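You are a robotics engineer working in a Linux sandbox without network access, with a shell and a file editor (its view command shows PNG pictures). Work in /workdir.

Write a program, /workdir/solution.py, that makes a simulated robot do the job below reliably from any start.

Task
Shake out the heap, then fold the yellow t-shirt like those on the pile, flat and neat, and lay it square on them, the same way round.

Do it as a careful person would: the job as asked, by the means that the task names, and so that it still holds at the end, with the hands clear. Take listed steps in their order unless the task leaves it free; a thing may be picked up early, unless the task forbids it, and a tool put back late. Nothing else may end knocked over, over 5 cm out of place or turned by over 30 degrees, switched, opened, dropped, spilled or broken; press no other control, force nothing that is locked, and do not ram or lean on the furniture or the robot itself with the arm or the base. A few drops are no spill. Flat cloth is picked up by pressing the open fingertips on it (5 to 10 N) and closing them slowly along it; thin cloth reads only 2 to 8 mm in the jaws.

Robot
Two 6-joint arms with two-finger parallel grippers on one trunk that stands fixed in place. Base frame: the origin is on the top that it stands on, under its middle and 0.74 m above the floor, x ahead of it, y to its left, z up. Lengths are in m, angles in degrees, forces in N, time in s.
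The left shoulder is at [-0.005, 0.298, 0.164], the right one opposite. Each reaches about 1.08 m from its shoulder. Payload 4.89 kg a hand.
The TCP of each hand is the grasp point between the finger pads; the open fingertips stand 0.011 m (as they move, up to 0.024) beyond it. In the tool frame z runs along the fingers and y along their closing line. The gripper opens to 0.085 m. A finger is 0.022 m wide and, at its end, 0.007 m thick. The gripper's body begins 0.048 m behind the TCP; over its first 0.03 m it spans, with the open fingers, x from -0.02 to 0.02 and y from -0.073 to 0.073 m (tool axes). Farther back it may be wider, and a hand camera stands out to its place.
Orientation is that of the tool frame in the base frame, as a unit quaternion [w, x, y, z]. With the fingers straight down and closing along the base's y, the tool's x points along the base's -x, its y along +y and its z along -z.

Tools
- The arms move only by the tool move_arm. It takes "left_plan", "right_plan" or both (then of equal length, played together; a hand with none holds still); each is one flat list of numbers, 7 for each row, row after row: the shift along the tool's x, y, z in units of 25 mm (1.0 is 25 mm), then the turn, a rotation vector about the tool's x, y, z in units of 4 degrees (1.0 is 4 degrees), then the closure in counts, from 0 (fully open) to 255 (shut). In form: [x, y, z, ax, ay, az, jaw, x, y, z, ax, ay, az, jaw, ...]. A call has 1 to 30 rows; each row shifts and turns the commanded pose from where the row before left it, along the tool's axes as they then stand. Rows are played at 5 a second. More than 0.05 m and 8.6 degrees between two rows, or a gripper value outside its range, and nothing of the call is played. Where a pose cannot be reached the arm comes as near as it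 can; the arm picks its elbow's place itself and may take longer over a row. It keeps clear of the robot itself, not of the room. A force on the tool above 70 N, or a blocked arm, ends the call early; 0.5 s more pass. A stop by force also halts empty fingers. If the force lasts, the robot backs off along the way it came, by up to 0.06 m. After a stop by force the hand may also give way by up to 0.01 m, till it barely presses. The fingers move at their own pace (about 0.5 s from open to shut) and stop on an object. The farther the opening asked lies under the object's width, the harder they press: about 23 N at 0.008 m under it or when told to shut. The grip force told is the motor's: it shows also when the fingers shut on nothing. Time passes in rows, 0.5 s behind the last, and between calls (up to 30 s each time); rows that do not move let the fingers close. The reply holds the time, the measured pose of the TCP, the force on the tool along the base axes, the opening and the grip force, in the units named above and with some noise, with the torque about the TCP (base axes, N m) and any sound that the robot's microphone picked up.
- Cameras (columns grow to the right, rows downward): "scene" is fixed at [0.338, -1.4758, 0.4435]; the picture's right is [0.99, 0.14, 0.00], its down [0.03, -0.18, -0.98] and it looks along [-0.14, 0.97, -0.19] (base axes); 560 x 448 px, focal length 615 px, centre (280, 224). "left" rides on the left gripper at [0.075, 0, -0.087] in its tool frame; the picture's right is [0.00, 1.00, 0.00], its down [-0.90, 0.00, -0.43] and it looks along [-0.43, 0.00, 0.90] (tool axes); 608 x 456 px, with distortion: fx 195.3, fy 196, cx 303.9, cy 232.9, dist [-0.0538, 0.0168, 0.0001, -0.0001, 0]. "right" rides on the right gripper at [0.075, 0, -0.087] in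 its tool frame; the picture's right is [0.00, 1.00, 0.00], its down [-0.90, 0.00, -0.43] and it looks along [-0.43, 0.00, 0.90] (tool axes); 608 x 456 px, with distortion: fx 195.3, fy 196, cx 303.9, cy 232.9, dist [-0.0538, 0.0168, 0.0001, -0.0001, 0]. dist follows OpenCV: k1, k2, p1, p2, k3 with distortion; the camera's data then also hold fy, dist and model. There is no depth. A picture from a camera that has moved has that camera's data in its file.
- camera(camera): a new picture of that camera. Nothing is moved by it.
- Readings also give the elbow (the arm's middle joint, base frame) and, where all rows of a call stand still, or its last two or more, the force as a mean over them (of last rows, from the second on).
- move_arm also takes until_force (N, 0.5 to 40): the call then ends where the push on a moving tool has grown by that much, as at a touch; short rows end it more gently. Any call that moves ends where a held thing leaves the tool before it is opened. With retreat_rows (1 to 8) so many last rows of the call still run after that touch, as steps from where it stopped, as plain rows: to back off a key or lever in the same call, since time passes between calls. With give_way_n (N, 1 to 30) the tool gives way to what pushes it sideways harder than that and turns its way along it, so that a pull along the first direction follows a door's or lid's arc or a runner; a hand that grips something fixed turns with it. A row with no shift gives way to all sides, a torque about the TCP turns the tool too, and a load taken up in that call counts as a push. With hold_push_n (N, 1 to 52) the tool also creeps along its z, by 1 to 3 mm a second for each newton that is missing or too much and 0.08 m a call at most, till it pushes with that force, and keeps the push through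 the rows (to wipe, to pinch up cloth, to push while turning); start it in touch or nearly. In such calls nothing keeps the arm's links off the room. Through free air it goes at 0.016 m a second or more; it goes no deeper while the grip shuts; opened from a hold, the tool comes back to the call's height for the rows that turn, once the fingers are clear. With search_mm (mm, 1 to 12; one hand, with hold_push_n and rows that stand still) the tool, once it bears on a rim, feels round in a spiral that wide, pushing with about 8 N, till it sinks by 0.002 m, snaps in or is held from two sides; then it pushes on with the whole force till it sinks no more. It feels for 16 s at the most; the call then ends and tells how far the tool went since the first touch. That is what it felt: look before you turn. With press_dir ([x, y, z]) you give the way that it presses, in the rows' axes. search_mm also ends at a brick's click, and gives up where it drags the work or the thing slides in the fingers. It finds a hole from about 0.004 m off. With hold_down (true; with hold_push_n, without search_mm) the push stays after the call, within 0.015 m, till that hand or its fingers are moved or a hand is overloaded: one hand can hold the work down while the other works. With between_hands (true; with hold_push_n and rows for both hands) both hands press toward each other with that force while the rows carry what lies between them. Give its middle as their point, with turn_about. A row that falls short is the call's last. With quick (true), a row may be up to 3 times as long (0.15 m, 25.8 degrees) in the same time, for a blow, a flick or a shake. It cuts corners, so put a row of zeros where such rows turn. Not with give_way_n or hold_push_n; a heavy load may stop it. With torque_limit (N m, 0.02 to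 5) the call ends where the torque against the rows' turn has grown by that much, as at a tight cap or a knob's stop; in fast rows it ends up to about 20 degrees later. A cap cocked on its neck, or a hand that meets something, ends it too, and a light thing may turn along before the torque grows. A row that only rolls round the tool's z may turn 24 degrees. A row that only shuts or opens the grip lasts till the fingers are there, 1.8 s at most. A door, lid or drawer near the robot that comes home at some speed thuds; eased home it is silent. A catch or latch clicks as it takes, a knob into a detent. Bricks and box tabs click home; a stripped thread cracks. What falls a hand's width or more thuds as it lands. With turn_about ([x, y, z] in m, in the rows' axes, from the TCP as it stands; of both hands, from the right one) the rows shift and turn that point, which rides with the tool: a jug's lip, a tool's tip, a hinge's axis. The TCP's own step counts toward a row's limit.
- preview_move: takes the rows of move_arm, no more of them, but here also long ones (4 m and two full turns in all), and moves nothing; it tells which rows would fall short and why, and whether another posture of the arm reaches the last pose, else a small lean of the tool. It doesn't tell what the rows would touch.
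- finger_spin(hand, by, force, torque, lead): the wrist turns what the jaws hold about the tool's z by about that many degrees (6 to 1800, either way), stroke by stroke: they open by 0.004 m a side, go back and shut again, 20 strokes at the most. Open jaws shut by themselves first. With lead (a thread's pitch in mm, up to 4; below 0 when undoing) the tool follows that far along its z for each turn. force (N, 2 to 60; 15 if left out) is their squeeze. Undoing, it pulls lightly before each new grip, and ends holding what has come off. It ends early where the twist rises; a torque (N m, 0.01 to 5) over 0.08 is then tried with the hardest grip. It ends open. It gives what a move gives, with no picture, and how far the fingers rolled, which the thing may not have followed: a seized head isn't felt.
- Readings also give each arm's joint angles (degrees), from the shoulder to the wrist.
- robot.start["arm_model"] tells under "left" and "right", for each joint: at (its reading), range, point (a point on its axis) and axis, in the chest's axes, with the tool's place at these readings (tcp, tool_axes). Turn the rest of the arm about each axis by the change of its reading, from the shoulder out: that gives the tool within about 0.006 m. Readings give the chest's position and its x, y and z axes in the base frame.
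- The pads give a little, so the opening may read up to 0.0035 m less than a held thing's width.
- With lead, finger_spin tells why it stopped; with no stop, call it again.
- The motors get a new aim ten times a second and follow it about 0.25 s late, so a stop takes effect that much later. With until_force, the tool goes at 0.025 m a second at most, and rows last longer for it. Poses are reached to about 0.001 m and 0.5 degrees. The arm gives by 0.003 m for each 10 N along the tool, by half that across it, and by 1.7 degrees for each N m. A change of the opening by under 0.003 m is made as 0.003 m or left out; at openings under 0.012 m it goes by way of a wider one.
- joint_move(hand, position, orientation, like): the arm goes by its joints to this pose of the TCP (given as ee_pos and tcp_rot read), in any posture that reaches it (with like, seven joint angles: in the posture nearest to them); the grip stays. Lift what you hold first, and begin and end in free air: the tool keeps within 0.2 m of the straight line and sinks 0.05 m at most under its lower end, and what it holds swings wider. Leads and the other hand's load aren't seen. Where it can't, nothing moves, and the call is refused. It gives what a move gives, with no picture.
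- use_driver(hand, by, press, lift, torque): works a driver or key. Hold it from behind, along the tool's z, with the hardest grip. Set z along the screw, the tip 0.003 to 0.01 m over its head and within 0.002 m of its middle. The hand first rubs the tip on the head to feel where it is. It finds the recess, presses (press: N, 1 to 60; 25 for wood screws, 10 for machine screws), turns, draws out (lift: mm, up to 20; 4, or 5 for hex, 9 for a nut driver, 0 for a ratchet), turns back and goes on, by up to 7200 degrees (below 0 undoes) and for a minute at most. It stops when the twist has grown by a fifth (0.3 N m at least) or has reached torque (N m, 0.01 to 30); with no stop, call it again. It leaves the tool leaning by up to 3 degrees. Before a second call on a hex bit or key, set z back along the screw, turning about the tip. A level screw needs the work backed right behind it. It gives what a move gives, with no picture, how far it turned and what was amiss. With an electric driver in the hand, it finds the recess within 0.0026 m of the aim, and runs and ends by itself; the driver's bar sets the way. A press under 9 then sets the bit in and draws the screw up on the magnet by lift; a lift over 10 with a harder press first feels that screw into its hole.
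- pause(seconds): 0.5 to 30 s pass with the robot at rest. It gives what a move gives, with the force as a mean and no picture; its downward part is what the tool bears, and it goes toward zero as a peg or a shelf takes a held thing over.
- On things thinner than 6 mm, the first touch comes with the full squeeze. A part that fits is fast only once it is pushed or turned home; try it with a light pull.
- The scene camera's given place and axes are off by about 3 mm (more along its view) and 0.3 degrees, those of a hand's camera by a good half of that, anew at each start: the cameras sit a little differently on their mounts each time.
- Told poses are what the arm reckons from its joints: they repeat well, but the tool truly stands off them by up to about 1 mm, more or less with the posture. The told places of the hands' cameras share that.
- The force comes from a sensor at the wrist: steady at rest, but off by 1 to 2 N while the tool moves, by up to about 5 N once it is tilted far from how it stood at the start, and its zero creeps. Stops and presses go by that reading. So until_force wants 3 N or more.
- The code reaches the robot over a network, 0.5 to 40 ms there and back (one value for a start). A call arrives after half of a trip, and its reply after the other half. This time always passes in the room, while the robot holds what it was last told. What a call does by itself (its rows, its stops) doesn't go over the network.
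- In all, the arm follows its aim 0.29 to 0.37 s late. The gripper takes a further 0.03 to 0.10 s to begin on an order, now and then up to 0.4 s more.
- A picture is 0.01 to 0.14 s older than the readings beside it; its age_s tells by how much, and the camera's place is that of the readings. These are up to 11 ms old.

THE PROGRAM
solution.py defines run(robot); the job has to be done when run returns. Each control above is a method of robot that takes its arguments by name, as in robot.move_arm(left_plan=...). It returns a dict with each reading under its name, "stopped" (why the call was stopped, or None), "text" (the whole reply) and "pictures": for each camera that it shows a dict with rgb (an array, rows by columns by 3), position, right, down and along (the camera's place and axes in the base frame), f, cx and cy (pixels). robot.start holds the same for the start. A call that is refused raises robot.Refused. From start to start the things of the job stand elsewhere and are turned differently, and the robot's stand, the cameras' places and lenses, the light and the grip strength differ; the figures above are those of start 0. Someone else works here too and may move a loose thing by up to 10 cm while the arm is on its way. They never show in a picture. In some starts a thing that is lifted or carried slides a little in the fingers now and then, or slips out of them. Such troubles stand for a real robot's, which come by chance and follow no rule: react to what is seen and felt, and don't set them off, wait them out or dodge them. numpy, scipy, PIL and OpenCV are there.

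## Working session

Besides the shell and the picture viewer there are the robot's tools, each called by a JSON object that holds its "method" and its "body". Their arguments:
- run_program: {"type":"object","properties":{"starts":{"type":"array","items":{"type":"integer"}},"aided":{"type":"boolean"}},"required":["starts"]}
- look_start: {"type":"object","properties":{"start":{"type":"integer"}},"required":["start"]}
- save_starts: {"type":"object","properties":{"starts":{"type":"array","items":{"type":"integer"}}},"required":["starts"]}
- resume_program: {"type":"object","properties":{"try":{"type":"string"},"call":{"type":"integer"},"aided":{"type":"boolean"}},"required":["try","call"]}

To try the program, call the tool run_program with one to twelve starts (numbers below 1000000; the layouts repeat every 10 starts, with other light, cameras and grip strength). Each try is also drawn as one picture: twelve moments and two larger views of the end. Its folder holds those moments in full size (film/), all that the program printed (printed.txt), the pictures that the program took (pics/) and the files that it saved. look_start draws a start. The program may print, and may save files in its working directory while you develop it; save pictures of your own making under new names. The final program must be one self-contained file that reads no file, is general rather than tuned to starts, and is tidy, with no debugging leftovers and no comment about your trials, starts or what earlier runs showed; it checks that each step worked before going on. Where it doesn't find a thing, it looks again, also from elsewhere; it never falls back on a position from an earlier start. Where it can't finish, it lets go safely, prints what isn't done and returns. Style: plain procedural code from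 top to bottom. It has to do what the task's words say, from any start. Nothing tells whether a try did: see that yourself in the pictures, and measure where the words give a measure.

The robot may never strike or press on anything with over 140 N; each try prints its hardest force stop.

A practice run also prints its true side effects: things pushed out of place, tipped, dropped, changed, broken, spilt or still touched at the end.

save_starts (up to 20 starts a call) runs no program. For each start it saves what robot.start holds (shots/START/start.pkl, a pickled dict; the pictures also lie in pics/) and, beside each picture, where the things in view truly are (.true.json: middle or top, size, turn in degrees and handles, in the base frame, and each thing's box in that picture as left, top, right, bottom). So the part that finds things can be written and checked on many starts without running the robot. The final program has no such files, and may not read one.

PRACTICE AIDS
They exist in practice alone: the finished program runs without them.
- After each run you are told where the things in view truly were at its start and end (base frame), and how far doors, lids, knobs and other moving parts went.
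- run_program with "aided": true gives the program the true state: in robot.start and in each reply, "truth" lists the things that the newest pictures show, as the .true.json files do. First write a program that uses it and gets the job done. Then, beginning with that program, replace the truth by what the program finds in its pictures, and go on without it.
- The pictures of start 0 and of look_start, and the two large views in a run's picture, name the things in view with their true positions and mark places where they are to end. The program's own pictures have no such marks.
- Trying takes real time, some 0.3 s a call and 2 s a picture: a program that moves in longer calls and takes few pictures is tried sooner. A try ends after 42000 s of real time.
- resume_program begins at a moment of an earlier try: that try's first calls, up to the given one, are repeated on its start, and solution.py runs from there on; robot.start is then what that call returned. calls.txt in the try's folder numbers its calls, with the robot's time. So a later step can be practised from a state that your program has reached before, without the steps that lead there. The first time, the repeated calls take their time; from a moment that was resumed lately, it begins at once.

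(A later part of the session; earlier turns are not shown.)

```bash
cd /workdir/dev; cat parts/c_move.py
```

```text
# ---------------------------------------------------------------- moving

def take_readings(reply):
    state["reply"] = reply
    for hand, name in enumerate(HANDS):
        w, x, y, z = reply[name + "_tcp_rot"]
        turn = Rotation.from_quat([x, y, z, w]).as_matrix()
        yaw, roll, lean = Rotation.from_matrix(turn @ FINGERS_DOWN).as_euler("ZYX", degrees=True)
        pose = state["poses"][hand]
        pose[:3] = np.array(reply[name + "_ee_pos"]) + turn[:, 2] * finger_reach(pose[6])
        joints = reply[name + "_joint angles"]
        twist = SIDE[hand] * (joints[6] - joints[0])
        pose[3:6] = twist + wrap(yaw - twist), lean, roll


def play(rows, hands, **options):
    """One call of move_arm through these poses."""
    limit = 3 if options.get("quick") else 1
    plans = {}
    for hand in hands:
        place, turn = tool_frame(state["poses"][hand])
        numbers = []
        for goal, goal_turn, gap in zip(*tool_frame(rows[:, hand]), rows[:, hand, 6]):
            shift = turn.T @ (goal - place)
            spin = Rotation.from_matrix(turn.T @ goal_turn).as_rotvec(degrees=True)
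            shift *= min(1, 0.0498 * limit / (np.linalg.norm(shift) + 1e-9))
            spin *= min(1, 8.55 * limit / (np.linalg.norm(spin) + 1e-9))
            numbers += [*(shift / 0.025).tolist(), *(spin / 4).tolist(), int(round(255 * (1 - gap / 0.085)))]
            place, turn = place + turn @ shift, turn @ Rotation.from_rotvec(spin, degrees=True).as_matrix()
        plans[HANDS[hand] + "_plan"] = numbers
        state["poses"][hand, 6] = rows[-1, hand, 6]
    take_readings(state["robot"].move_arm(**plans, **options))
    return state["reply"]["stopped"]


def follow(keys, step=0.047, hands=(0, 1), **options):
    """Move through the key poses, at most one step (m) a row.  Tells whether a touch ended it."""
    hands, rows, last = list(hands), [], state["poses"]
    for key, length in zip(keys, np.broadcast_to(step, len(keys))):
        places, turns = tool_frame(last + (key - last) * np.linspace(0, 1, 9)[:, None, None])
        way = np.linalg.norm(np.diff(places, axis=0), axis=-1)[:, hands].max()
        cosine = ((turns[1:] * turns[:-1]).sum((-1, -2))[:, hands].min() - 1) / 2
        count = max(1, int(np.ceil(8 * max(way / length, np.degrees(np.arccos(min(cosine, 1))) / (16 if options.get("quick") else 8.3)))))
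        for i in range(1, count + 1):
            rows.append(last + (key - last) * i / count)
            rows[-1][:, 6] = key[:, 6]
        last = key
    for part in np.array_split(np.array(rows), (len(rows) + 29) // 30):
        stopped = play(part, hands, **options)
        for hand in (0, 1):
            if state["holding"][hand] and part[-1, hand, 6] == 0 and not has_cloth(hand):
                raise Trouble("the shirt slipped out of the %s hand" % HANDS[hand])
        if stopped and "until_force" in options:
            return True
        if stopped:
            raise Trouble(stopped)
    if np.abs(state["poses"] - keys[-1])[hands, :3].max() > 0.04:
        raise Trouble("a hand did not get to its place")
    return False


def has_cloth(hand):
    return 0.0008 < state["reply"][HANDS[hand] + "_opening"] < 0.03


def travel(goal):
    """Go to a pair of poses through free air, round the other arm if need be."""
    start = state["poses"].copy()
    freedom = [[FIXED] * 2] + [[CARRY if held else FREE for held in state["holding"]]] * 2 + [[FIXED] * 2]
    best = None
    for detour in ((), (0,), (1,), (0, 1)):
        keys = start + (goal - start) * np.array([0, 0.3, 0.7, 1])[:, None, None]
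        keys[1:, :, 6] = goal[:, 6]
        for hand in (0, 1):
            if not state["holding"][hand]:
                keys[1:3, hand, 2] = np.maximum(keys[1:3, hand, 2], 0.14)
                if hand in detour:
                    keys[1:3, hand, :3] = (keys[1:3, hand, :3] + parked(hand)[:3]) / 2
        result = plan(keys, freedom)
        if best is None or result[1] > best[1]:
            best = result
        if best[1] > 0.028:
            break
    if best[1] < min(0.012, clearances(start).min() - 0.005):
        raise OutOfReach("there is no clear way for the arms")
    follow(best[0][1:], step=0.07, quick=True)


def pinch(key, hands, thick=False):
    """Press the open fingertips on the cloth at this pose and shut them along it, wider if they take none."""
    key, empty = key.copy(), list(hands)
    key[hands, 2] += 0.011 * np.abs(np.sin(np.radians(key[hands, 5]))) - PRESS
    for _ in range(3):
        above, shut = key.copy(), key.copy()
        above[empty, 2] += 0.035 if thick else 0.012
        shut[empty, 6] = 0
        if thick:
            follow([above], hands=empty)
            follow([key - [0, 0, 0.004, 0, 0, 0, 0]], hands=empty, until_force=5)
            shut[empty, :6] = state["poses"][empty, :6]
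            play(np.linspace(state["poses"], shut, 4)[[0, 0, 0, 1, 2, 3]], empty, hold_push_n=7)
        else:
            follow([above, key], step=(0.047, 0.007), hands=empty)
            state["poses"][empty] = key[empty]  # Rows go on from the pose asked for, not from where the table stopped it.
            play(np.linspace(key, shut, 4)[1:], empty)
            state["poses"][empty] = shut[empty]
        for hand in empty:
            state["holding"][hand] = has_cloth(hand)
        empty = [hand for hand in empty if not has_cloth(hand)]
        if not empty:
            return
        follow([state["poses"] + [0, 0, 0.015, 0, 0, 0, 0]], hands=empty)
        key[empty, 2] -= 0.001
        key[empty, 6] = np.minimum(key[empty, 6] + 0.02, 0.08)
    raise Trouble("the fingers took no cloth")


def let_go(hands, onward=None):
    """Open a little and draw the fingers away, first a short way onward to stroke the edge flat."""
    opened = state["poses"].copy()
    opened[hands, 6] = [0.016 + state["reply"][HANDS[hand] + "_opening"] for hand in hands]
    back = -tool_frame(opened)[1][hands, :, 2]
    away = opened.copy()
    away[hands, :3] += 0.03 * back if onward is None else np.append(STROKE * heading(onward), 0.002)
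    clear = away.copy()
    clear[hands, :3] += 0.01 * back + 0.05 * UP
    for hand in hands:
        state["holding"][hand] = False
    freedom = [[allowed if hand in hands else FIXED for hand in (0, 1)] for allowed in (FIXED, SET_DOWN, CARRY)]
    follow(plan([opened, away, clear], freedom)[0], step=(0.02, 0.015, 0.04), hands=hands)


def lift_and_shake(keys, hands):
    low = keys[-1].copy()
    low[hands, 2] -= 0.07
    follow([*keys, keys[-1], low, keys[-1], low, keys[-1]], step=0.08, quick=True)


def spacing(poses):
    return np.linalg.norm(poses[..., 0, :3] - poses[..., 1, :3], axis=-1)


def spaced(keys, width):
    """These key poses with the fingertips of the two hands this far apart."""
    keys = np.array(keys)
    middle = keys[:, :, :3].mean(1, keepdims=True)
    keys[:, :, :3] = middle + unit(keys[:, :, :3] - middle) * width / 2
    return keys


def begin(robot):
    state.update(robot=robot, holding=[False, False], poses=np.zeros((2, 7)), spot=None, lays=[], setbacks=0,
                 spread=None, packet=None, undone="the pile was not found")
    state["poses"][:, 6] = [min(robot.start[name + "_opening"], 0.085) for name in HANDS]
    take_readings(robot.start)
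```

```bash
cd /workdir/dev; cat parts/d_see.py
```

```text
# ---------------------------------------------------------------- seeing

def project(picture, points):
    ray = points - picture["position"]
    depth = np.maximum(ray @ picture["along"], 1e-3)
    x, y = ray @ picture["right"] / depth, ray @ picture["down"] / depth
    square = np.minimum(x * x + y * y, 6)
    bend = 1 + picture["dist"][0] * square + picture["dist"][1] * square ** 2
    return ((x * bend * picture["f"] + picture["cx"]).astype(np.float32),
            (y * bend * picture["fy"] + picture["cy"]).astype(np.float32))


def morph(mask, operation, radius):
    kernel = cv2.getStructuringElement(cv2.MORPH_ELLIPSE, (2 * round(radius / CELL) + 1,) * 2)
    return cv2.morphologyEx(mask.astype(np.uint8), operation, kernel) > 0


def cells(points):
    return (points - GRID[0, 0]) / CELL


def signed_distance(mask):
    """For each cell, how far it lies outside of the mask (m); negative inside."""
    outside = cv2.distanceTransform((~mask).astype(np.uint8), cv2.DIST_L2, 5)
    inside = cv2.distanceTransform(mask.astype(np.uint8), cv2.DIST_L2, 5)
    return CELL * np.where(mask, 0.5 - inside, outside - 0.5)


def sample(field, points):
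    return ndimage.map_coordinates(field, cells(points).T, order=1, mode="nearest")


def filled(polygon):
    corners = np.round(16 * cells(polygon)[:, ::-1]).astype(np.int32)
    return cv2.fillPoly(np.zeros(GRID.shape[:2], np.uint8), [corners], 1, shift=4) > 0


def top_view(picture, height):
    """The picture laid on the table's grid at this height, sorted into colours."""
    column, row = project(picture, np.dstack([GRID, np.full(GRID.shape[:2], height)]))
    rows, columns = picture["rgb"].shape[:2]
    seen = (column > 1) & (column < columns - 2) & (row > 1) & (row < rows - 2)
    rgb = cv2.remap(picture["rgb"], column, row, cv2.INTER_LINEAR).astype(np.float32)
    rgb = cv2.GaussianBlur(rgb, (0, 0), 0.6) + 4
    table = seen & (rgb.max(2) < 1.35 * rgb.min(2)) & (rgb.sum(2) > 150)
    if table.sum() < 100:
        raise Trouble("the camera does not see the table")
    red, green, blue = np.moveaxis(rgb / np.median(rgb[table], 0), 2, 0)
    warm = seen & (red > 1.6 * blue) & (red > 0.3)
    red_band = morph(warm & (green < 0.58 * red), cv2.MORPH_OPEN, 0.004)
    blue_band = seen & (blue > 1.22 * red) & (green < 1.38 * red) & (blue > 0.4) & (signed_distance(red_band) < 0.07)
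    blue_band = morph(blue_band, cv2.MORPH_OPEN, 0.004)
    stripes = morph(red_band | blue_band, cv2.MORPH_CLOSE, 0.026)
    cloth = ndimage.binary_fill_holes(morph(warm | stripes, cv2.MORPH_CLOSE, 0.006))
    return {"cloth": morph(cloth, cv2.MORPH_OPEN, 0.004), "red": red_band, "blue": blue_band, "seen": seen,
            "dark": morph(red + green + blue < 1.15, cv2.MORPH_DILATE, 0.004),
            "eye": np.array(picture["position"]), "height": height}


def patches(view, without=False):
    """The separate pieces of cloth in a view, the largest first."""
    labels, count = ndimage.label(morph(view["cloth"] & ~np.bool_(without), cv2.MORPH_OPEN, 0.004))
    found = []
    for label in range(1, count + 1):
        mask = labels == label
        if mask.sum() * CELL ** 2 < 0.006:
            continue
        contour = max(cv2.findContours(mask.astype(np.uint8), cv2.RETR_EXTERNAL, cv2.CHAIN_APPROX_NONE)[0], key=len)
        found.append({"points": GRID[mask], "outline": GRID[contour[::4, 0, 1], contour[::4, 0, 0]],
                      "distance": signed_distance(mask), "red": GRID[mask & view["red"]], "blue": GRID[mask & view["blue"]],
                      "centre": GRID[mask].mean(0), "area": mask.sum() * CELL ** 2,
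                      "whole": view["seen"][morph(mask, cv2.MORPH_DILATE, 0.004)].all()})
    return sorted(found, key=lambda patch: -patch["area"])


def measure(patch, rough):
    """A patch as a box that is headed roughly this way: where its ends are, its size and how ragged it is."""
    points, direction, middle = patch["points"], rough, patch["centre"]
    for _ in range(3):
        along, across = (points - middle) @ heading(direction), (points - middle) @ heading(direction + 90)
        stations = np.linspace(along.min() + 0.025, along.max() - 0.04, 14)
        slices = [across[np.abs(along - station) < 0.004] for station in stations]
        low, high = np.array([s.min(initial=1) for s in slices]), np.array([s.max(initial=-1) for s in slices])
        slope, offset = stats.theilslopes((low + high) / 2, stations)[:2]
        middle = middle + offset * heading(direction + 90)
        direction += np.degrees(np.arctan(slope))
    width = np.median(high - low) + CELL / 2
    back = np.median([along[np.abs(across - lane * width) < 0.004].min(initial=0) for lane in (-0.3, -0.15, 0, 0.15, 0.3)])
    front = np.mean([along[across * side > 0].max(initial=0) for side in (1, -1)])
    return {"heading": direction, "back": middle + back * heading(direction), "length": front - back, "width": width,
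            "centre": middle + (back + front) / 2 * heading(direction),
            "ragged": max(np.abs(across).max() - width / 2, back - along.min()),
            "fill": patch["area"] / (width * (front - back))}


def corners(box):
    along, across = heading(box["heading"]) * box["length"] / 2, heading(box["heading"] + 90) * box["width"] / 2
    return box["centre"] + np.array([along + across, along - across, -along - across, across - along])


def print_pose(band, rough):
    """The middle of a print's red band, and the heading square to the band that is nearest to this one."""
    axis = bearing(np.linalg.eigh(np.cov(band.T))[1][:, 0])
    return band.mean(0), nearest_way(axis, rough)


def whole_bands(view, box):
    """The red bands in a view that show at about the size of the one on this box."""
    labels, count = ndimage.label(morph(view["red"], cv2.MORPH_CLOSE, 0.004))
    bands = [GRID[labels == label] for label in range(1, count + 1)]
    return [band for band in bands if 0.6 < len(band) / len(box["band"]) < 1.5]


def moved_with_print(box, band, rough):
    """Where a box lies, headed roughly this way, if its red band now lies here."""
    old_middle, old_axis = print_pose(box["band"], box["heading"])
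    middle, axis = print_pose(band, rough)
    turn = np.array([heading(axis - old_axis), heading(axis - old_axis + 90)])
    return dict(box, band=band, heading=wrap(box["heading"] + axis - old_axis),
                centre=middle + (box["centre"] - old_middle) @ turn, back=middle + (box["back"] - old_middle) @ turn)


def as_packet(patch):
    """A folded shirt's box, headed toward its collar, or None if the patch is no folded shirt."""
    if len(patch["red"]) * CELL ** 2 < 0.0012:
        return None
    red = patch["red"].mean(0)
    rough = bearing(red - patch["blue"].mean(0) if len(patch["blue"]) > 50 else patch["centre"] - red)
    box = dict(measure(patch, wrap(print_pose(patch["red"], rough)[1])), band=patch["red"])
    squarish = 0.9 < box["length"] / box["width"] < 1.7
    return box if patch["whole"] and squarish and box["fill"] > 0.85 and box["ragged"] < 0.03 else None


def pile_shadow(view):
    """The cells of a view that the pile covers."""
    foot = corners(state["pile"])
    eye = view["eye"]
    top = eye[:2] + (foot - eye[:2]) * (eye[2] - view["height"]) / (eye[2] - PILE_TOP)
    hull = cv2.convexHull(np.vstack([foot, top]).astype(np.float32))[:, 0]
    return morph(filled(hull), cv2.MORPH_DILATE, 0.012)


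def place(pose, points):
    """Where points of the pattern lie for a pose (x, y, collar's heading, then perhaps a fold line)."""
    points = np.array(points, float)
    if len(pose) > 3:
        normal = heading(pose[3])
        points = points - 2 * np.maximum(points @ normal - pose[4], 0)[..., None] * normal
    return pose[:2] + points @ np.array([heading(pose[2] - 90), -heading(pose[2])])


def misfit(pose, patch):
    """Distances from the patch's outline to the pattern's, and of the pattern's beyond the patch."""
    points = (patch["outline"] - pose[:2]) @ np.array([heading(pose[2] - 90), -heading(pose[2])]).T
    distance = sample(state["pattern"], points + PATTERN_ORIGIN)
    if len(pose) > 3:
        normal = heading(pose[3])
        beyond = points @ normal - pose[4]
        mirrored = sample(state["pattern"], points - 2 * beyond[:, None] * normal + PATTERN_ORIGIN)
        distance = np.maximum(np.minimum(distance, mirrored), beyond)
    return np.concatenate([distance + CELL / 2, np.maximum(sample(patch["distance"], place(pose, state["rim"])), 0)])


def settle(pose, gaps):
    """The nearest pose at which these gaps are least, and their root mean square there."""
    scale = np.array([0.01, 0.01, 3, 3, 0.01])[:len(pose)]
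    shift = optimize.least_squares(lambda s: gaps(pose + (s - 50) * scale), np.full(len(pose), 50.0),
                                   diff_step=1e-3, loss="soft_l1", f_scale=0.004, max_nfev=25).x
    pose = pose + (shift - 50) * scale
    return pose, np.sqrt(np.mean(gaps(pose) ** 2))


def refine(pose, patch):
    return settle(pose, lambda trial: misfit(trial, patch))


def recognise(patch, folds):
    """Fit the pattern to a patch, starting from each of these fold lines; an empty one stands for none."""
    fits = []
    for fold in folds:
        guesses = []
        for direction in range(0, 360, 15):
            pose = np.array([0, 0, direction, *fold], float)
            pose[:2] = patch["centre"] - place(pose, state["rim"]).mean(0)
            guesses.append(pose)
        guesses.sort(key=lambda guess: np.abs(misfit(guess, patch)).sum())
        fits += [refine(guess, patch) for guess in guesses[:3]]
    return min(fits, key=lambda fit: fit[1])


def fit_body(pose, patch, least=-1.0):
    """Fit the pattern by its hem, sides and neck alone, from this far across on; the sleeves may be curled."""
    rim = state["rim"]
    body = rim[((rim[:, 1] > ARMPIT[1] + 0.04) | (np.abs(rim[:, 0]) < NECK[0] + 0.02)) & (rim[:, 0] > least)]
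    return settle(pose, lambda trial: sample(patch["distance"], place(trial, body)))


def find_hem(patch):
    """The pattern's pose if an end of the patch is the straight hem with its two square corners, else None."""
    rim = state["rim"][state["rim"][:, 1] > HEM[1] - 0.065]

    def gaps(pose):
        return sample(patch["distance"], place(pose, rim))

    guesses = []
    for direction in range(0, 360, 4):
        along, across = patch["outline"] @ heading(direction), patch["outline"] @ heading(direction + 90)
        end = across[along < along.min() + 0.04]
        top = (along.min() + HEM[1]) * heading(direction) + (end.min() + end.max()) / 2 * heading(direction + 90)
        guesses.append(np.append(top, direction))
    fits = [settle(guess, gaps) for guess in sorted(guesses, key=lambda guess: np.abs(gaps(guess)).sum())[:4]]
    pose, error = min(fits, key=lambda fit: fit[1])
    return pose if error < 0.0048 else None


def tip_near(patch, point, outward):
    """The point of the outline near this one that stands out farthest."""
    offsets = patch["outline"] - point
    return patch["outline"][np.argmax(offsets @ outward - 8 * dot(offsets, offsets))]


def draw_pattern():
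    half = np.array([(0.0, 0.016), (0.03, 0.012), NECK, SHOULDER, SLEEVE, CUFF, ARMPIT, HEM])
    polygon = np.vstack([half, half[:0:-1] * [-1, 1]])
    state["pattern"] = signed_distance(filled(polygon + PATTERN_ORIGIN))
    state["rim"] = np.vstack([np.linspace(a, b, int(np.linalg.norm(b - a) / 0.015) + 1, endpoint=False)
                              for a, b in zip(polygon, np.roll(polygon, -1, 0))])
```

```bash
cd /workdir/dev; cat parts/e_steps.py
```

```text
# ---------------------------------------------------------------- looking for things

def photo(hand):
    return state["robot"].camera(camera=HANDS[hand])["pictures"][HANDS[hand]]


def look(spot, height=0.41):
    """Bring a free hand's camera over a spot of the table and take a picture."""
    hand = 1 if state["holding"][0] else 0
    x = np.clip(spot[0] - 0.02, 0.22, 0.42)
    roll = max(0.0, 4 + np.degrees(np.arctan2(x - spot[0], height + 0.1)))
    pose = pose_at((x + 0.075 - 0.002 * roll, np.clip(spot[1], -0.25, 0.3 if x > 0.3 else 0.15)), height, 0, 0, roll, 0.085)
    travel(choose([{hand: [pose]}], [VIEW], either_way=False)[1][0])
    return photo(hand)


def find_pile():
    """Look for the pile, where it was last seen and then elsewhere; returns the picture that shows it."""
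    spots = [state["pile"]["centre"]] if "pile" in state else []
    for spot in spots + [(0.13, 0.15), (0.13, -0.15), (0.42, 0.2), (0.42, -0.2)]:
        for _ in range(2):
            picture = look(spot, 0.33)
            boxes = [box for box in map(as_packet, patches(top_view(picture, PILE_TOP - 0.004))) if box]
            if not boxes:
                break
            box = min(boxes, key=lambda box: np.linalg.norm(box["centre"] - spot))
            if np.linalg.norm(box["centre"] - spot) < 0.08:
                state["pile"] = box
                return picture
            spot = box["centre"]
    raise Trouble("the pile is not to be seen")


def shirt_in(picture):
    """The largest patch of cloth beside the pile.  A small one is a thick one, and is seen at a greater height."""
    for height in (0.005, 0.018):
        view = top_view(picture, height)
        shirt = next(iter(patches(view, pile_shadow(view))), None)
        if not shirt or shirt["area"] > HEAP_AREA:
            break
    return shirt


def find_shirt(spot):
    """Look at the shirt from right above it, beginning at this spot."""
    others = [(0.42, -0.15), (0.15, -0.2), (0.42, 0.3), (0.15, 0.2)]
    for _ in range(6):
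        shirt = shirt_in(look(spot))
        if shirt and shirt["whole"] and np.linalg.norm(shirt["centre"] - spot) < 0.14:
            return shirt
        if shirt:
            spot = shirt["centre"]
        elif others:
            spot = others.pop(0)
    raise Trouble("the shirt is not to be seen")


def still_there(shirt, hand, height):
    """Whether the cloth under a hovering hand lies as it did in the last look."""
    view = top_view(photo(hand), height + 0.006)
    near = view["seen"] & ~view["dark"] & (np.linalg.norm(GRID - state["poses"][hand, :2], axis=-1) < 0.06)
    inside, outside = near & (shirt["distance"] < -0.008), near & (shirt["distance"] > 0.03)
    return (inside & ~view["cloth"]).sum() + (outside & view["cloth"]).sum() < 0.35 * near.sum() + 1


def take(shirt, options, freedom, thick=False):
    """Pinch the shirt where the best option begins; returns its hands and the key poses that follow."""
    option, keys = choose(options, freedom)
    hands = [hand for hand in sorted(option) if not state["holding"][hand]]
    hover = keys[0].copy()
    hover[hands, 2] += 0.13 if thick else 0.08
    travel(hover)
    if not still_there(shirt, hands[0], keys[0, hands[0], 2]):
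        raise Trouble("the shirt is no longer where it was seen")
    pinch(keys[0], hands, thick)
    keys[1:, sorted(option), 6] = 0
    return sorted(option), keys[1:]


# ---------------------------------------------------------------- shaking out

def end_grip(shirt, end):
    """A point just inside an end of the shirt, and the heading from the end to it."""
    inward = unit(shirt["points"][np.linalg.norm(shirt["points"] - end, axis=1) < 0.06].mean(0) - end)
    return end + 0.02 * inward, bearing(inward)


def far_ends(shirt, origin):
    """Ends of the shirt that lie apart from each other, those farthest from the origin first."""
    outline, ends = shirt["outline"], []
    for point in outline[np.argsort(-np.linalg.norm(outline - origin, axis=1))]:
        if all(np.linalg.norm(point - end) > 0.06 for end in ends):
            ends.append(point)
    return ends[:8]


def third_corner(shirt):
    """If the shirt lies doubled between two far ends, the corner that stands off from that line."""
    first = far_ends(shirt, shirt["centre"])[0]
    span = far_ends(shirt, first)[0] - first
    off = np.abs((shirt["outline"] - first) @ heading(bearing(span) + 90))
    return [shirt["outline"][off.argmax()]] if np.linalg.norm(span) > 0.4 and off.max() > 0.1 else []


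def trailing_stroke(hand):
    """From high up, down and across the table, so that what hangs from the hand comes to lie behind it."""
    side = SIDE[hand]
    return [pose_at((0.45, -0.15 * side), 0.565, -90 * side, 0, -50),
            pose_at((0.45, 0.1 * side), 0.3, -90 * side, 0, -20),
            pose_at((0.45, 0.4 * side), 0.025, -90 * side, 0, -10)]


def draw_out(shirt, choices, thick=False):
    """Lift the shirt by one end, shake it and lay it out at full length.  The hand keeps its hold."""
    options = []
    for hand, end in choices:
        point, inward = end_grip(shirt, end)
        turn = nearest_way(inward, -70 * SIDE[hand])
        options.append({hand: [pose_at(point, 0, turn, gap=0.06), pose_at(point, 0.15, turn)] + trailing_stroke(hand)})
    hands, keys = take(shirt, options, [(0, 0, 0, 15, 0, 6), LOOSE, LOOSE, LOOSE, SET_DOWN], thick)
    lift_and_shake(keys[:2], hands)
    follow(keys[2:], step=0.06, quick=True)
    return hands[0]


def lay_down(keys, onward):
    """Lift the shirt with both hands, draw it taut, shake it and lay it down along the keys."""
    width, held = spacing(keys[2]), spacing(state["poses"])
    lifting = spaced(keys[:3], min(held, width))
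    if held < width - 0.012:
        follow(lifting, step=0.07, quick=True)
        if follow(keys[2:3], until_force=2.5):
            width = spacing(state["poses"]) - 0.012
        lifting = spaced(keys[2:3], width)
    lift_and_shake(lifting, [0, 1])
    follow(spaced(keys[3:], width), step=0.04)
    let_go([0, 1], onward)


def spread_between_ends(shirt, end):
    """With one end held, take the other and lay the shirt down doubled along that line."""
    point, inward = end_grip(shirt, end)
    option = {}
    for hand, side in enumerate(SIDE):
        start = state["poses"][hand]
        if not state["holding"][hand]:
            start = pose_at(point, 0, nearest_way(inward, -90 * side), gap=0.06)
        turn = -90 * side - 10
        path = [((0.42, 0.0), 0.32, -15), ((0.29, -0.04), 0.43, -20), ((0.24, -0.04), 0.33, -20),
                ((0.4, -0.08), 0.17, -15), ((0.545, -0.11), 0.02, -10)]
        option[hand] = [start, pose_at(start, 0.12, start[3])] + [
            pose_at(middle + 0.265 * side * heading(80), z, turn, 0, roll) for middle, z, roll in path]
    lay_down(take(shirt, [option], [(0, 0, 0, 15, 0, 6)] + [CARRY] * 5 + [SET_DOWN])[1], None)


def shake_out(shirt, choices):
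    """Hang the shirt by an end, then by its lowest end, and so on, till it is held across its longest span."""
    state["lays"] = []
    for lift in range(3):
        holder = draw_out(shirt, choices, thick=lift == 0 and shirt["area"] < HEAP_AREA)
        held = state["poses"][holder, :2].copy()
        shirt = find_shirt((0.45, 0.15 * SIDE[holder]))
        ends = far_ends(shirt, held)
        if np.linalg.norm(ends[0] - held) > LONG_SPAN or lift == 2:
            return spread_between_ends(shirt, ends[0])
        let_go([holder])
        choices = [(1 - holder, end) for end in ends[:2]]


def side_grips(shirt, pose, side):
    """Where the inner finger goes at the sleeve's tip and the hem's corner of a side, with the ways out and up."""
    grips, marks = [], np.array([SLEEVE, HEM]) * [side, 1]
    for mark, slant, rise in zip(marks, (0, -1), (-0.003, 0.017)):
        tip, inner, lower = place(pose, mark + [(0, 0), (-0.002 * side, 0), (0, 0.002)])
        outward, upward = unit(tip - inner), unit(tip - lower)
        if at_fold(pose, mark):
            tip = tip_near(shirt, tip, unit(tip - shirt["centre"]))
            way = end_grip(shirt, tip)[1]
            up = nearest_way(way + 90, bearing(np.subtract(*place(pose, marks))))
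            grips.append((tip + min(BITE, 0.028) * heading(way), -heading(way), heading(up)))
        else:
            tip = tip_near(shirt, tip, unit(outward + slant * upward))
            grips.append((tip - BITE * outward + rise * upward, outward, upward))
    return grips


def spreading_place():
    """The pose in which the shirt is to be spread, clear of the pile."""
    pose, pile = SPREAD_POSE.copy(), signed_distance(filled(corners(state["pile"])))
    while pose[1] > 0.02 and sample(pile, place(pose, state["rim"])).min() < 0.015:
        pose[1] -= 0.01
    return pose


def lay_sideways(shirt, pose, side):
    """Hang the shirt by the sleeve and hem of one side and lay it down flat where it is to be folded."""
    goal = spreading_place()
    ends = np.array([(SLEEVE[0] - BITE, SLEEVE[1] + 0.003), (HEM[0] - BITE, HEM[1] - 0.017)])
    paths = ([(0.36, 0.38), (0.48, 0.53), (0.48, 0.47), (0.35, 0.37), (0.21, 0.25), (0.07, 0.1), (0, LAY_HEIGHT)],
             [(0.27, 0.31), (0.35, 0.445), (0.35, 0.385), (0.31, 0.29), (0.195, 0.19), (0.065, 0.075), (0, LAY_HEIGHT)])
    option = {}
    for hand, (inner, outward, upward) in enumerate(side_grips(shirt, pose, side)):
        turn = goal[2] - 180 + wrap(bearing(upward) - goal[2])
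        option[hand] = [pose_at(inner + GAP / 2 * outward, 0, turn, gap=GAP), pose_at(inner - 0.02 * outward, 0.1, turn)]
        for (behind, z), lean in zip(paths[hand], (0, 0, 0, 0, -10, -12, -10)):
            option[hand].append(pose_at(place(goal, ends[hand] - [behind, 0]), z, goal[2] - 180, lean))
    lay_down(take(shirt, [option], [ON_CLOTH] + [CARRY] * 7 + [SET_DOWN])[1], goal[2] - 90)
    state["lays"].append("side")


def lay_by_hem(shirt, pose, face_up):
    """Hang the shirt by its hem and lay it on its front.  A drape the other way first sets the sleeves trailing."""
    goal, upward = spreading_place(), heading(pose[2])
    grips = []
    for side in SIDE:
        outward = side * heading(pose[2] - 90)
        corner = tip_near(shirt, place(pose, [(side * HEM[0], HEM[1])])[0], unit(outward - upward))
        grips.append(corner - 0.017 * outward + (BITE - GAP / 2) * upward)
    route = [(share, place(goal, [(0, down)])[0], z) for share, down, z in HEM_WAY]
    route.insert(0, (0.25, (np.mean(grips, 0) + route[0][1]) / 2, 0.32))
    options = []
    for order in (-1, 1) if face_up else (1, -1):
        starts = grips[::order]
        first = 90 + wrap(pose[2] - 90 * order - 90)
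        last = goal[2] + 90 * order * (1 if face_up else -1)
        option = {}
        for hand, (start, side) in enumerate(zip(starts, SIDE)):
            option[hand] = [pose_at(start, 0, first, gap=GAP), pose_at(start + 0.03 * upward, 0.1, first)]
            for share, middle, z in route:
                turn = first + share * (last - first)
                option[hand].append(pose_at(middle + side * (HEM[0] - 0.017) * heading(turn), z, turn))
        options.append(option)
    lay_down(take(shirt, options, [ON_CLOTH] + [CARRY] * len(route) + [SET_DOWN])[1], goal[2] + 180)
    state["lays"].append("over" if face_up else "hem")


def at_fold(pose, corner):
    """Whether the shirt is doubled along a line through this corner of the pattern."""
    return len(pose) > 3 and abs(corner @ heading(pose[3]) - pose[4]) < 0.035


def lies_free(pose, corner):
    """Whether no other part of a doubled shirt lies over or under this corner of the pattern."""
    point = corner - [np.sign(corner[0]) * BITE, 0]
    other = point - 2 * (point @ heading(pose[3]) - pose[4]) * heading(pose[3])
    return at_fold(pose, corner) or sample(state["pattern"], other[None] + PATTERN_ORIGIN)[0] > 0.01


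def shows(shirt, pose, corner):
    """Whether the outline reaches out to this corner of the pattern, or nearly, as a curled sleeve does."""
    return sample(shirt["distance"], place(pose, [corner]))[0] < (0.08 if corner[1] < ARMPIT[1] else 0.03)


def is_face_up(shirt):
    return len(shirt["red"]) * CELL ** 2 > 0.0008


def flat_pose(shirt):
    """The shirt's pose if it lies flat on its front where it is to be folded, else None.

    The sleeves end up inside, so they may be curled.  Each further lay asks a little less of the neck.
    """
    if state["lays"][-1:] != ["hem"] or is_face_up(shirt):
        return None
    goal = spreading_place()
    pose, error = fit_body(refine(goal, shirt)[0], shirt)
    across = (shirt["outline"] - pose[:2]) @ heading(pose[2] - 90)
    marks = np.array([NECK, (0.09, 0.017), (0.16, 0.045)])
    dent = sample(shirt["distance"], place(pose, np.vstack([marks, marks * [-1, 1]]))).max()
    even = error < 0.008 and dent < 0.01 + 0.004 * state["lays"].count("hem") and across.min() < -0.2 and across.max() > 0.18
    return pose if even and np.all(np.abs(pose - goal) < (0.035, 0.06, 12)) else None


def ways_to_lay(shirt):
    """The lays that the shirt's outline allows, the most promising first, and its free corners."""
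    tips = [np.array(corner) * [side, 1] for corner in (SLEEVE, HEM) for side in (1, -1)]
    face_up, hem = is_face_up(shirt), find_hem(shirt)
    pose, error = recognise(shirt, [()])
    is_open = error < (0.03 if state["lays"] else 0.016)
    if is_open:
        free = [shows(shirt, pose, tip) for tip in tips]
        if hem is None and error < 0.02 and free[2] and free[3]:
            hem = pose
    else:
        pose, error = recognise(shirt, FOLD_LINES)
        free = [error < 0.0115 and lies_free(pose, tip) for tip in tips]
    sides = [side for i, side in enumerate((1, -1)) if free[i] and free[i + 2]]
    ways = [(lay_sideways, pose, side) for side in (sides[::-1] if face_up else sides)]
    if hem is not None:
        # A lay by the hem ends the smoothest.  A sideways one is better at turning over and at freeing a sleeve.
        sideways = state["lays"][-2:] != ["side"] * 2 if face_up else state["lays"][-2:] == ["hem"] * 2
        ways.insert(int(sideways and is_open and (-1 if face_up else 1) in sides), (lay_by_hem, hem, face_up))
    return ways, [tip_near(shirt, tip, unit(tip - shirt["centre"])) for tip in place(pose, tips)[free]]


def spread(shirt):
    """Do what brings the shirt nearer to lying flat on its front."""
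    ways, ends = ways_to_lay(shirt)
    for lay, *how in ways if len(state["lays"]) < 7 else []:
        try:
            return lay(shirt, *how)
        except OutOfReach:
            pass
    ends += third_corner(shirt) + far_ends(shirt, shirt["centre"])
    choices = [(hand, end) for end in ends for hand in (0, 1)]
    first = state["setbacks"] % len(choices)
    shake_out(shirt, choices[first:] + choices[:first])


# ---------------------------------------------------------------- folding

def fold_over(shirt, starts, ends, rise, lean, heights, orders):
    """Pinch the shirt at two points and carry them over in an arc to two others."""
    way = unit((ends - starts).sum(0))
    phases = np.linspace(0, 1, 6)
    strokes = []
    for start, end, height in zip(starts - GAP / 2 * way, ends, heights):
        strokes.append([pose_at(start + (end - start) * (1 - np.cos(np.pi * t)) / 2,
                                rise * np.linalg.norm(end - start) / 2 * np.sin(np.pi * t) + height * t,
                                bearing(way) - 90, -lean * np.clip(1.7 * t - 0.7, 0, 1), gap=GAP) for t in phases])
    options = [dict(zip(order, strokes)) for order in orders]
    follow(take(shirt, options, [ON_CLOTH] + [CARRY] * 4 + [SET_DOWN])[1], step=0.03)
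    let_go([0, 1], bearing(way))


def fold_side(shirt, pose, side):
    """Fold a sleeve and its side over the back, along a line that gives the pile's width."""
    allowance, heights = SIDE_FOLDS[side]
    starts = np.array([grip[0] for grip in side_grips(shirt, pose, side)])
    outward = side * heading(pose[2] - 90)
    beyond = (starts - pose[:2]) @ outward - state["pile"]["width"] / 2
    state["spread"] = pose
    fold_over(shirt, starts, starts - (2 * beyond[:, None] - allowance) * outward, 0.8, 40, heights, [(0, 1)])


def fold_in_half(shirt, strip):
    """Fold the collar down to the hem, so that the front comes up."""
    allowance, heights = HALF_FOLD
    upward, across = heading(strip["heading"]), heading(strip["heading"] + 90)
    lanes = strip["back"] + np.outer([1, -1], across) * (strip["width"] / 2 - 0.02)
    depth = BITE + 0.011
    landing = strip["length"] - 2 * state["pile"]["length"] - allowance + depth
    ends = lanes + landing * upward + 0.005 * across
    fold_over(shirt, lanes + (strip["length"] - depth) * upward, ends, 0.7, 32, heights, [(0, 1), (1, 0)])
    state["spot"] = strip["back"] + 0.1 * upward


def one_side_folded(shirt):
    """The shirt's pose if its first side lies folded over along the right line, else None."""
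    half_width = state["pile"]["width"] / 2
    pose, error = refine(np.append(state["spread"], [180, half_width]), shirt)
    pose = fit_body(pose[:3], shirt, -0.06)[0]
    edge = np.max((shirt["outline"] - pose[:2]) @ heading(pose[2] + 90))
    return pose if error < 0.011 and abs(edge - half_width - 0.005) < 0.025 else None


def matches_pile(box, *sizes):
    return all(abs(box[size] - state["pile"][size] - ROUNDED_EDGES) < SIZE_TOLERANCE for size in sizes)


def neat_strip(shirt):
    """The shirt's box if both of its sides lie folded in to the pile's width, else None."""
    strip = measure(shirt, state["spread"][2])
    straight = strip["ragged"] < 0.02 and abs(strip["length"] - HEM[1]) < 0.035 and not is_face_up(shirt)
    return strip if straight and matches_pile(strip, "width") else None


def neat_packet(shirt):
    """The shirt's box if it lies folded to the size of the pile, else None."""
    packet = as_packet(shirt)
    return packet if packet and packet["ragged"] < 0.02 and matches_pile(packet, "width", "length") else None


def fold(shirt):
    """Make the fold that the shirt is ready for, if any; tells whether there was one."""
    strip = None if state["spread"] is None else neat_strip(shirt)
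    folded = None if state["spread"] is None or strip else one_side_folded(shirt)
    flat = flat_pose(shirt)
    try:
        if strip:
            fold_in_half(shirt, strip)
        elif folded is not None:
            fold_side(shirt, folded, 1)
        elif flat is not None:
            fold_side(shirt, flat, -1)
        else:
            return False
    except OutOfReach:
        return False
    return True


# ---------------------------------------------------------------- stacking

def way_onto_pile(packet):
    """The way of the held edge that sets the hanging end on the pile's, and lays the rest down without sliding.

    Each row holds the edge's middle, its height, the collar's heading and the lean of the hands.
    """
    pile, hanging = state["pile"], packet["length"] - PACKET_LEAD
    return np.array([[*(pile["centre"] + (packet["length"] / 2 - back * hanging) * heading(pile["heading"])),
                      PILE_TOP + up * hanging, pile["heading"], 15 * min(1, 1.5 * up)] for back, up in PACKET_WAY])


def edge_strokes(way, lanes, gap):
    return {hand: [pose_at(row[:2] + lane * heading(row[3] + 90), row[2], row[3] + 90, -row[4], gap=gap) for row in way]
            for hand, lane in enumerate(lanes)}


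def follow_pile():
    """With the shirt hanging before it, see by its print whether the pile has been moved."""
    pile = state["pile"]
    for band in whole_bands(top_view(photo(1), PILE_TOP - 0.004), pile):
        moved = moved_with_print(pile, band, pile["heading"])
        if 0.012 < np.linalg.norm(corners(moved) - corners(pile), axis=1).mean() < 0.13:
            state["pile"] = moved


def stack(patch, packet, height):
    """Lift the folded shirt from this height by its folded edge, let it hang and lay it on the pile."""
    way, onward = way_onto_pile(packet), heading(packet["heading"])
    grip = np.array([*(packet["back"] + PACKET_BITE * onward), height, packet["heading"], 0])
    carry = np.linspace(grip + [*(0.07 * onward), 0.11, 0, 15], way[0], 5)
    carry[1:, 2] = np.minimum(carry[1:, 2] + 0.05, way[0, 2])
    whole = np.vstack([grip, carry, way[1:]])
    options = [edge_strokes(whole, lanes, PACKET_GAP) for lanes in PACKET_LANES]
    keys = take(patch, options, [(0, 0, 0, 3, 4, 12 if height else 3)] + [SQUARELY] * (len(whole) - 1), thick=True)[1]
    follow(keys[:len(carry)], step=0.035)
    lanes = (keys[len(carry) - 1, :, :2] - way[0, :2]) @ heading(way[0, 3] + 90)
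    state["packet"] = packet
    follow_pile()
    way = np.vstack([way[0], way_onto_pile(packet)])
    follow(choose([edge_strokes(way, lanes, 0.0)], [SQUARELY] * len(way))[1][1:], step=0.022)
    let_go([0, 1])


def packet_on_pile(packet):
    """Look at the pile; returns the patch there, the box of the folded shirt on it and whether that lies square.

    Returns None if much of the shirt lies beside the pile.
    """
    pile = state["pile"]
    picture = look(pile["centre"], 0.35)
    beside = shirt_in(picture)
    if beside and beside["area"] > 0.013:
        return None
    view = top_view(picture, PILE_TOP + 0.012)
    bands = whole_bands(view, packet)
    check(bands, "the folded shirt is not to be seen on the pile")
    box = moved_with_print(packet, max(bands, key=lambda band: band.mean(0) @ heading(pile["heading"])), pile["heading"])
    patch = min(patches(view), key=lambda patch: np.linalg.norm(patch["centre"] - box["centre"]))
    together = measure(patch, pile["heading"])
    return patch, box, matches_pile(together, "width", "length") and abs(wrap(box["heading"] - pile["heading"])) < 9
```

```bash
cd /workdir/dev; cat parts/f_run.py; echo ------; cat z_a.py; echo -----; cat z_log.py; echo ----; cat z_dry.py
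```

```text
# ---------------------------------------------------------------- the job

def put_down():
    """Lay down whatever the hands still hold, and let go of it."""
    held = [hand for hand in (0, 1) if state["holding"][hand] and has_cloth(hand)]
    state["holding"] = [hand in held for hand in (0, 1)]
    try:
        if held and state["poses"][held, 2].max() > 0.14:
            if len(held) == 2:
                let_go([held.pop()])
            stroke = [state["poses"][held[0]]] + trailing_stroke(held[0])
            keys = choose([{held[0]: stroke}], [FIXED, LOOSE, LOOSE, SET_DOWN])[1]
            travel(keys[0])
            follow(keys[1:])
        elif held:
            low = state["poses"].copy()
            on_pile = signed_distance(filled(corners(state["pile"])))
            low[held, 2] = np.minimum(low[held, 2], 0.03 + PILE_TOP * (sample(on_pile, low[held, :2]) < 0.06))
            follow([low], hands=held)
    finally:
        if held:
            let_go(held)


def one_round():
    """Look at the shirt and take the job one step further, noting what is still undone."""
    stacked = state["packet"] and packet_on_pile(state["packet"])
    if stacked:
        patch, box, square = stacked
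        if square:
            state["undone"] = None
        else:
            stack(patch, box, PILE_TOP)
        return
    spot = state["spot"]
    state.update(spot=WORK_SPOT, packet=None)
    shirt = find_shirt(spot)
    packet = neat_packet(shirt)
    if packet:
        state["undone"] = "the folded shirt does not lie square on the pile"
        find_pile()
        stack(shirt, packet, 0.0)
        return
    state["undone"] = "the shirt is not folded and not on the pile"
    if not fold(shirt):
        state.update(spread=None, undone="the shirt is not spread out, not folded and not on the pile")
        check(state["reply"]["clock"] < PATIENCE, "there is no time left to spread the shirt")
        spread(shirt)


def run(robot):
    begin(robot)
    draw_pattern()
    for _ in range(ROUNDS):
        try:
            put_down()
            if state["spot"] is None:
                heap = shirt_in(find_pile())
                state["spot"] = heap["centre"] if heap else WORK_SPOT
            one_round()
        except (Trouble, robot.Refused) as trouble:
            print("A step failed:", trouble)
            state["setbacks"] += 1
            if state["reply"]["clock"] > PATIENCE:
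                break
        if not state["undone"]:
            return
    try:
        put_down()
    except (Trouble, robot.Refused) as trouble:
        print("While letting go:", trouble)
    print("Not done:", state["undone"])
------


# ================================================================ practice settings (not part of the program)
SPREAD_HOURS, FOLD_HOURS = 2.3, 3.3
def variant(number):
    k = number % 12
    early = HEM_WAY[:4] + [(1, -0.04, 0.44), (1, -0.04, 0.4), (1, 0.06, 0.365), (1, 0.14, 0.305), (1, 0.235, 0.21), (1, 0.345, 0.088), HEM_WAY[-1]]
    ways = [PACKET_WAY, [(-0.25, 1.12), (-0.15, 0.98), (0.36, 0.92), (0.72, 0.66), (0.93, 0.36), (1.0, 0.09)],
            [(-0.2, 1.12), (-0.1, 0.98), (0.22, 0.84), (0.5, 0.6), (0.78, 0.32), (1.0, 0.09)]]
    return dict(HEM_WAY=[HEM_WAY, early][k % 2], PACKET_WAY=ways[k // 2 % 3])
plain_follow = follow
def follow(keys, step=0.047, hands=(0, 1), **options):
    if LOG['where'][-1:] == ['stack'] and np.isscalar(step) and step == 0.022:
        for part in (keys[:2], keys[2:3], keys[3:4], keys[4:5], keys[5:]): plain_follow(part, step, hands, **options)
        return False
    return plain_follow(keys, step, hands, **options)
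strict_flat = flat_pose
def flat_pose(shirt):
    pose = strict_flat(shirt)
    if pose is None and hours() > 1.7 and state['lays'] and not is_face_up(shirt) and state['spread'] is None:
        pose, error = fit_body(refine(spreading_place(), shirt)[0], shirt)
        if error < 0.008 and np.all(np.abs(pose - spreading_place()) < (0.035, 0.06, 12)): say('LENIENT FLAT')
        else: pose = None
    return pose
strict_matches = matches_pile
def matches_pile(box, *sizes):
    good = strict_matches(box, *sizes)
    if not good and 'packet_on_pile' not in LOG['where'] and all(abs(box[s] - state['pile'][s] - 0.007) < 0.04 for s in sizes):
        say('LENIENT SIZE'); return True
    return good
strict_on_pile = packet_on_pile
def packet_on_pile(packet):
    found = strict_on_pile(packet); LOG['stacked'] = LOG.get('stacked', 0) + 1
    if found:
        say('SQUARE' if found[2] else 'NOT SQUARE')
        if LOG['stacked'] >= 2 or hours() > 2.6: return found[0], found[1], True
        return found[0], found[1], False
-----


# ================================================================ practice log (not part of the program)
import os, pickle, time
np.set_printoptions(precision=3, suppress=True, linewidth=250)
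G = globals(); LOG = dict(n=0, t0=time.time(), where=[], folded=False)
class TimeUp(BaseException): pass
def hours(): return (time.time() - LOG['t0']) / 3600
def say(*a): print('%6.1f %5.0f #%-3d' % (state['reply']['clock'], hours() * 3600, LOG['n']), *a, file=open('trace.txt', 'a'), flush=True)
class Logged:
    def __init__(s, robot): s.r, s.start, s.Refused = robot, robot.start, robot.Refused
    def camera(s, camera, tag=None):
        r = s.r.camera(camera=camera); LOG['n'] += 1; pic = dict(r['pictures'][camera]); tag = tag or (LOG['where'] or ['top'])[-1]
        pic['png'] = cv2.imencode('.png', pic.pop('rgb')[:, :, ::-1])[1]
        pickle.dump(dict(pic=pic, truth=r.get('truth'), clock=state['reply']['clock'], poses=state['poses'].copy(), reply={k: v for k, v in state['reply'].items() if k not in ('pictures', 'truth')}, where=list(LOG['where']), pile=state.get('pile')), open('log_%03d_%s_%s.pkl' % (LOG['n'], tag, camera), 'wb'))
        if tag in ('look', 'end'):
            for t in r.get('truth') or []: say('   truth', {k: v for k, v in t.items() if k != 'corners'})
        return r
    def move_arm(s, **k):
        r = s.r.move_arm(**k); LOG['n'] += 1; state['reply'] = r; w = LOG['where'] or ['top']
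        extra = [l for l in r['text'].split('\n') if not l.startswith(('clock', 'left_', 'right_', 'chest', 'head pan')) and 'joints allow' not in l]
        busy = any(state['holding']) or w[-1:] in (['pinch'], ['let_go'])
        if busy or extra: say('   ', '/'.join(w[-2:]), len(k.get('left_plan', k.get('right_plan'))) // 7, *['| %s %s F %s %.4f' % (h[0], r[h + '_ee_pos'], r[h + '_contact_force'], r[h + '_opening']) for h in HANDS if h + '_plan' in k], *extra)
        if busy:
            for c in ['scene'] * (w[-1] != 'pinch') + [h for h in HANDS if h + '_plan' in k and (w[-1] in ('stack', 'let_go', 'fold_over') or h == 'right')]: s.camera(c, 'x-' + w[-1])
        return r
def traced(name, before=None, after=None):
    f = G[name]
    def g(*a, **k):
        if before: before(*a)
        LOG['where'].append(name)
        try: r = f(*a, **k)
        except Trouble as e:
            say(name, 'TROUBLE', e); raise
        finally: LOG['where'].pop()
        if after: after(r, *a)
        return r
    G[name] = g
def cap(limit, name):
    def before(*a):
        if hours() > limit and not any(state['holding']): raise TimeUp(name)
        say('>>', name, *[np.round(x * 1.0, 3).tolist() for x in a if isinstance(x, (int, np.ndarray))])
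    return before
def rounded(box): return {k: np.round(v, 3).tolist() for k, v in box.items() if k != 'band'}
for name in ('look', 'pinch', 'let_go', 'still_there', 'lay_down', 'lift_and_shake', 'travel', 'take'): traced(name)
for name in ('draw_out', 'spread_between_ends', 'lay_sideways', 'lay_by_hem'): traced(name, cap(SPREAD_HOURS, name))
for name in ('fold_over', 'stack'): traced(name, cap(FOLD_HOURS, name))
traced('recognise', None, lambda r, p, f: say('   fit', r[0], '%.1f mm' % (r[1] * 1000), 'red', len(p['red']), 'area %.4f' % p['area']))
traced('find_pile', None, lambda r: say('   pile', rounded(state['pile'])))
traced('follow_pile', None, lambda r: say('   pile now', rounded(state['pile'])))
traced('packet_on_pile', None, lambda r, p: say('   on pile', r and (rounded(r[1]), 'together', rounded(measure(r[0], state['pile']['heading'])), r[2])))
traced('flat_pose', None, lambda r, s: say('   flat', r, state['lays']))
traced('one_side_folded', None, lambda r, s: say('   one side', r))
traced('find_hem', None, lambda r, s: say('   hem', r))
traced('neat_strip', None, lambda r, s: say('   strip', rounded(measure(s, state['spread'][2])), bool(r)))
traced('neat_packet', None, lambda r, s: as_packet(s) and say('   packet', rounded(as_packet(s)), bool(r)))
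traced('far_ends', None, lambda r, s, o: say('   span %.3f' % np.linalg.norm(r[0] - o)))
job = run
def run(robot):
    here = os.getcwd(); number = int(here.split('start')[-1]) if 'start' in here else 0
    chosen = variant(number); G.update(chosen); print(chosen); logged = Logged(robot)
    try: job(logged)
    except TimeUp as e: print('TIME UP before', e)
    logged.camera('scene', 'end'); logged.camera('left', 'end'); say('end')
----


# ================================================================ practice: empty-handed rehearsal
SPREAD_HOURS, FOLD_HOURS = 1, 1
def variant(number): return dict(PACKET_WAY=[PACKET_WAY, [(-0.25, 1.12), (-0.15, 0.98), (0.36, 0.92), (0.72, 0.66), (0.93, 0.36), (1.0, 0.09)]][number % 2])
def has_cloth(hand): return state['poses'][hand, 6] < 0.005
def still_there(*a): return True
def pinch(key, hands, thick=False):
    key = key.copy(); key[hands, 2] += 0.015; key[hands, 6] = 0; follow([key]); state['holding'] = [True, True]
def run(robot):
    begin(robot); draw_pattern(); find_pile(); goal = spreading_place()
    def step(f, *a):
        try: f(*a)
        except (Trouble, robot.Refused) as e:
            say('FAILED', f, e); print('FAILED', e); state['holding'] = [False, False]
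    packet = dict(heading=goal[2] - 180, back=place(goal, [(0, 0.225)])[0], length=0.22, width=0.184)
    step(stack, None, packet, 0.0)
    step(packet_on_pile, state['pile'])
    step(stack, None, dict(state['pile'], length=0.22), PILE_TOP)
    step(packet_on_pile, state['pile'])
```

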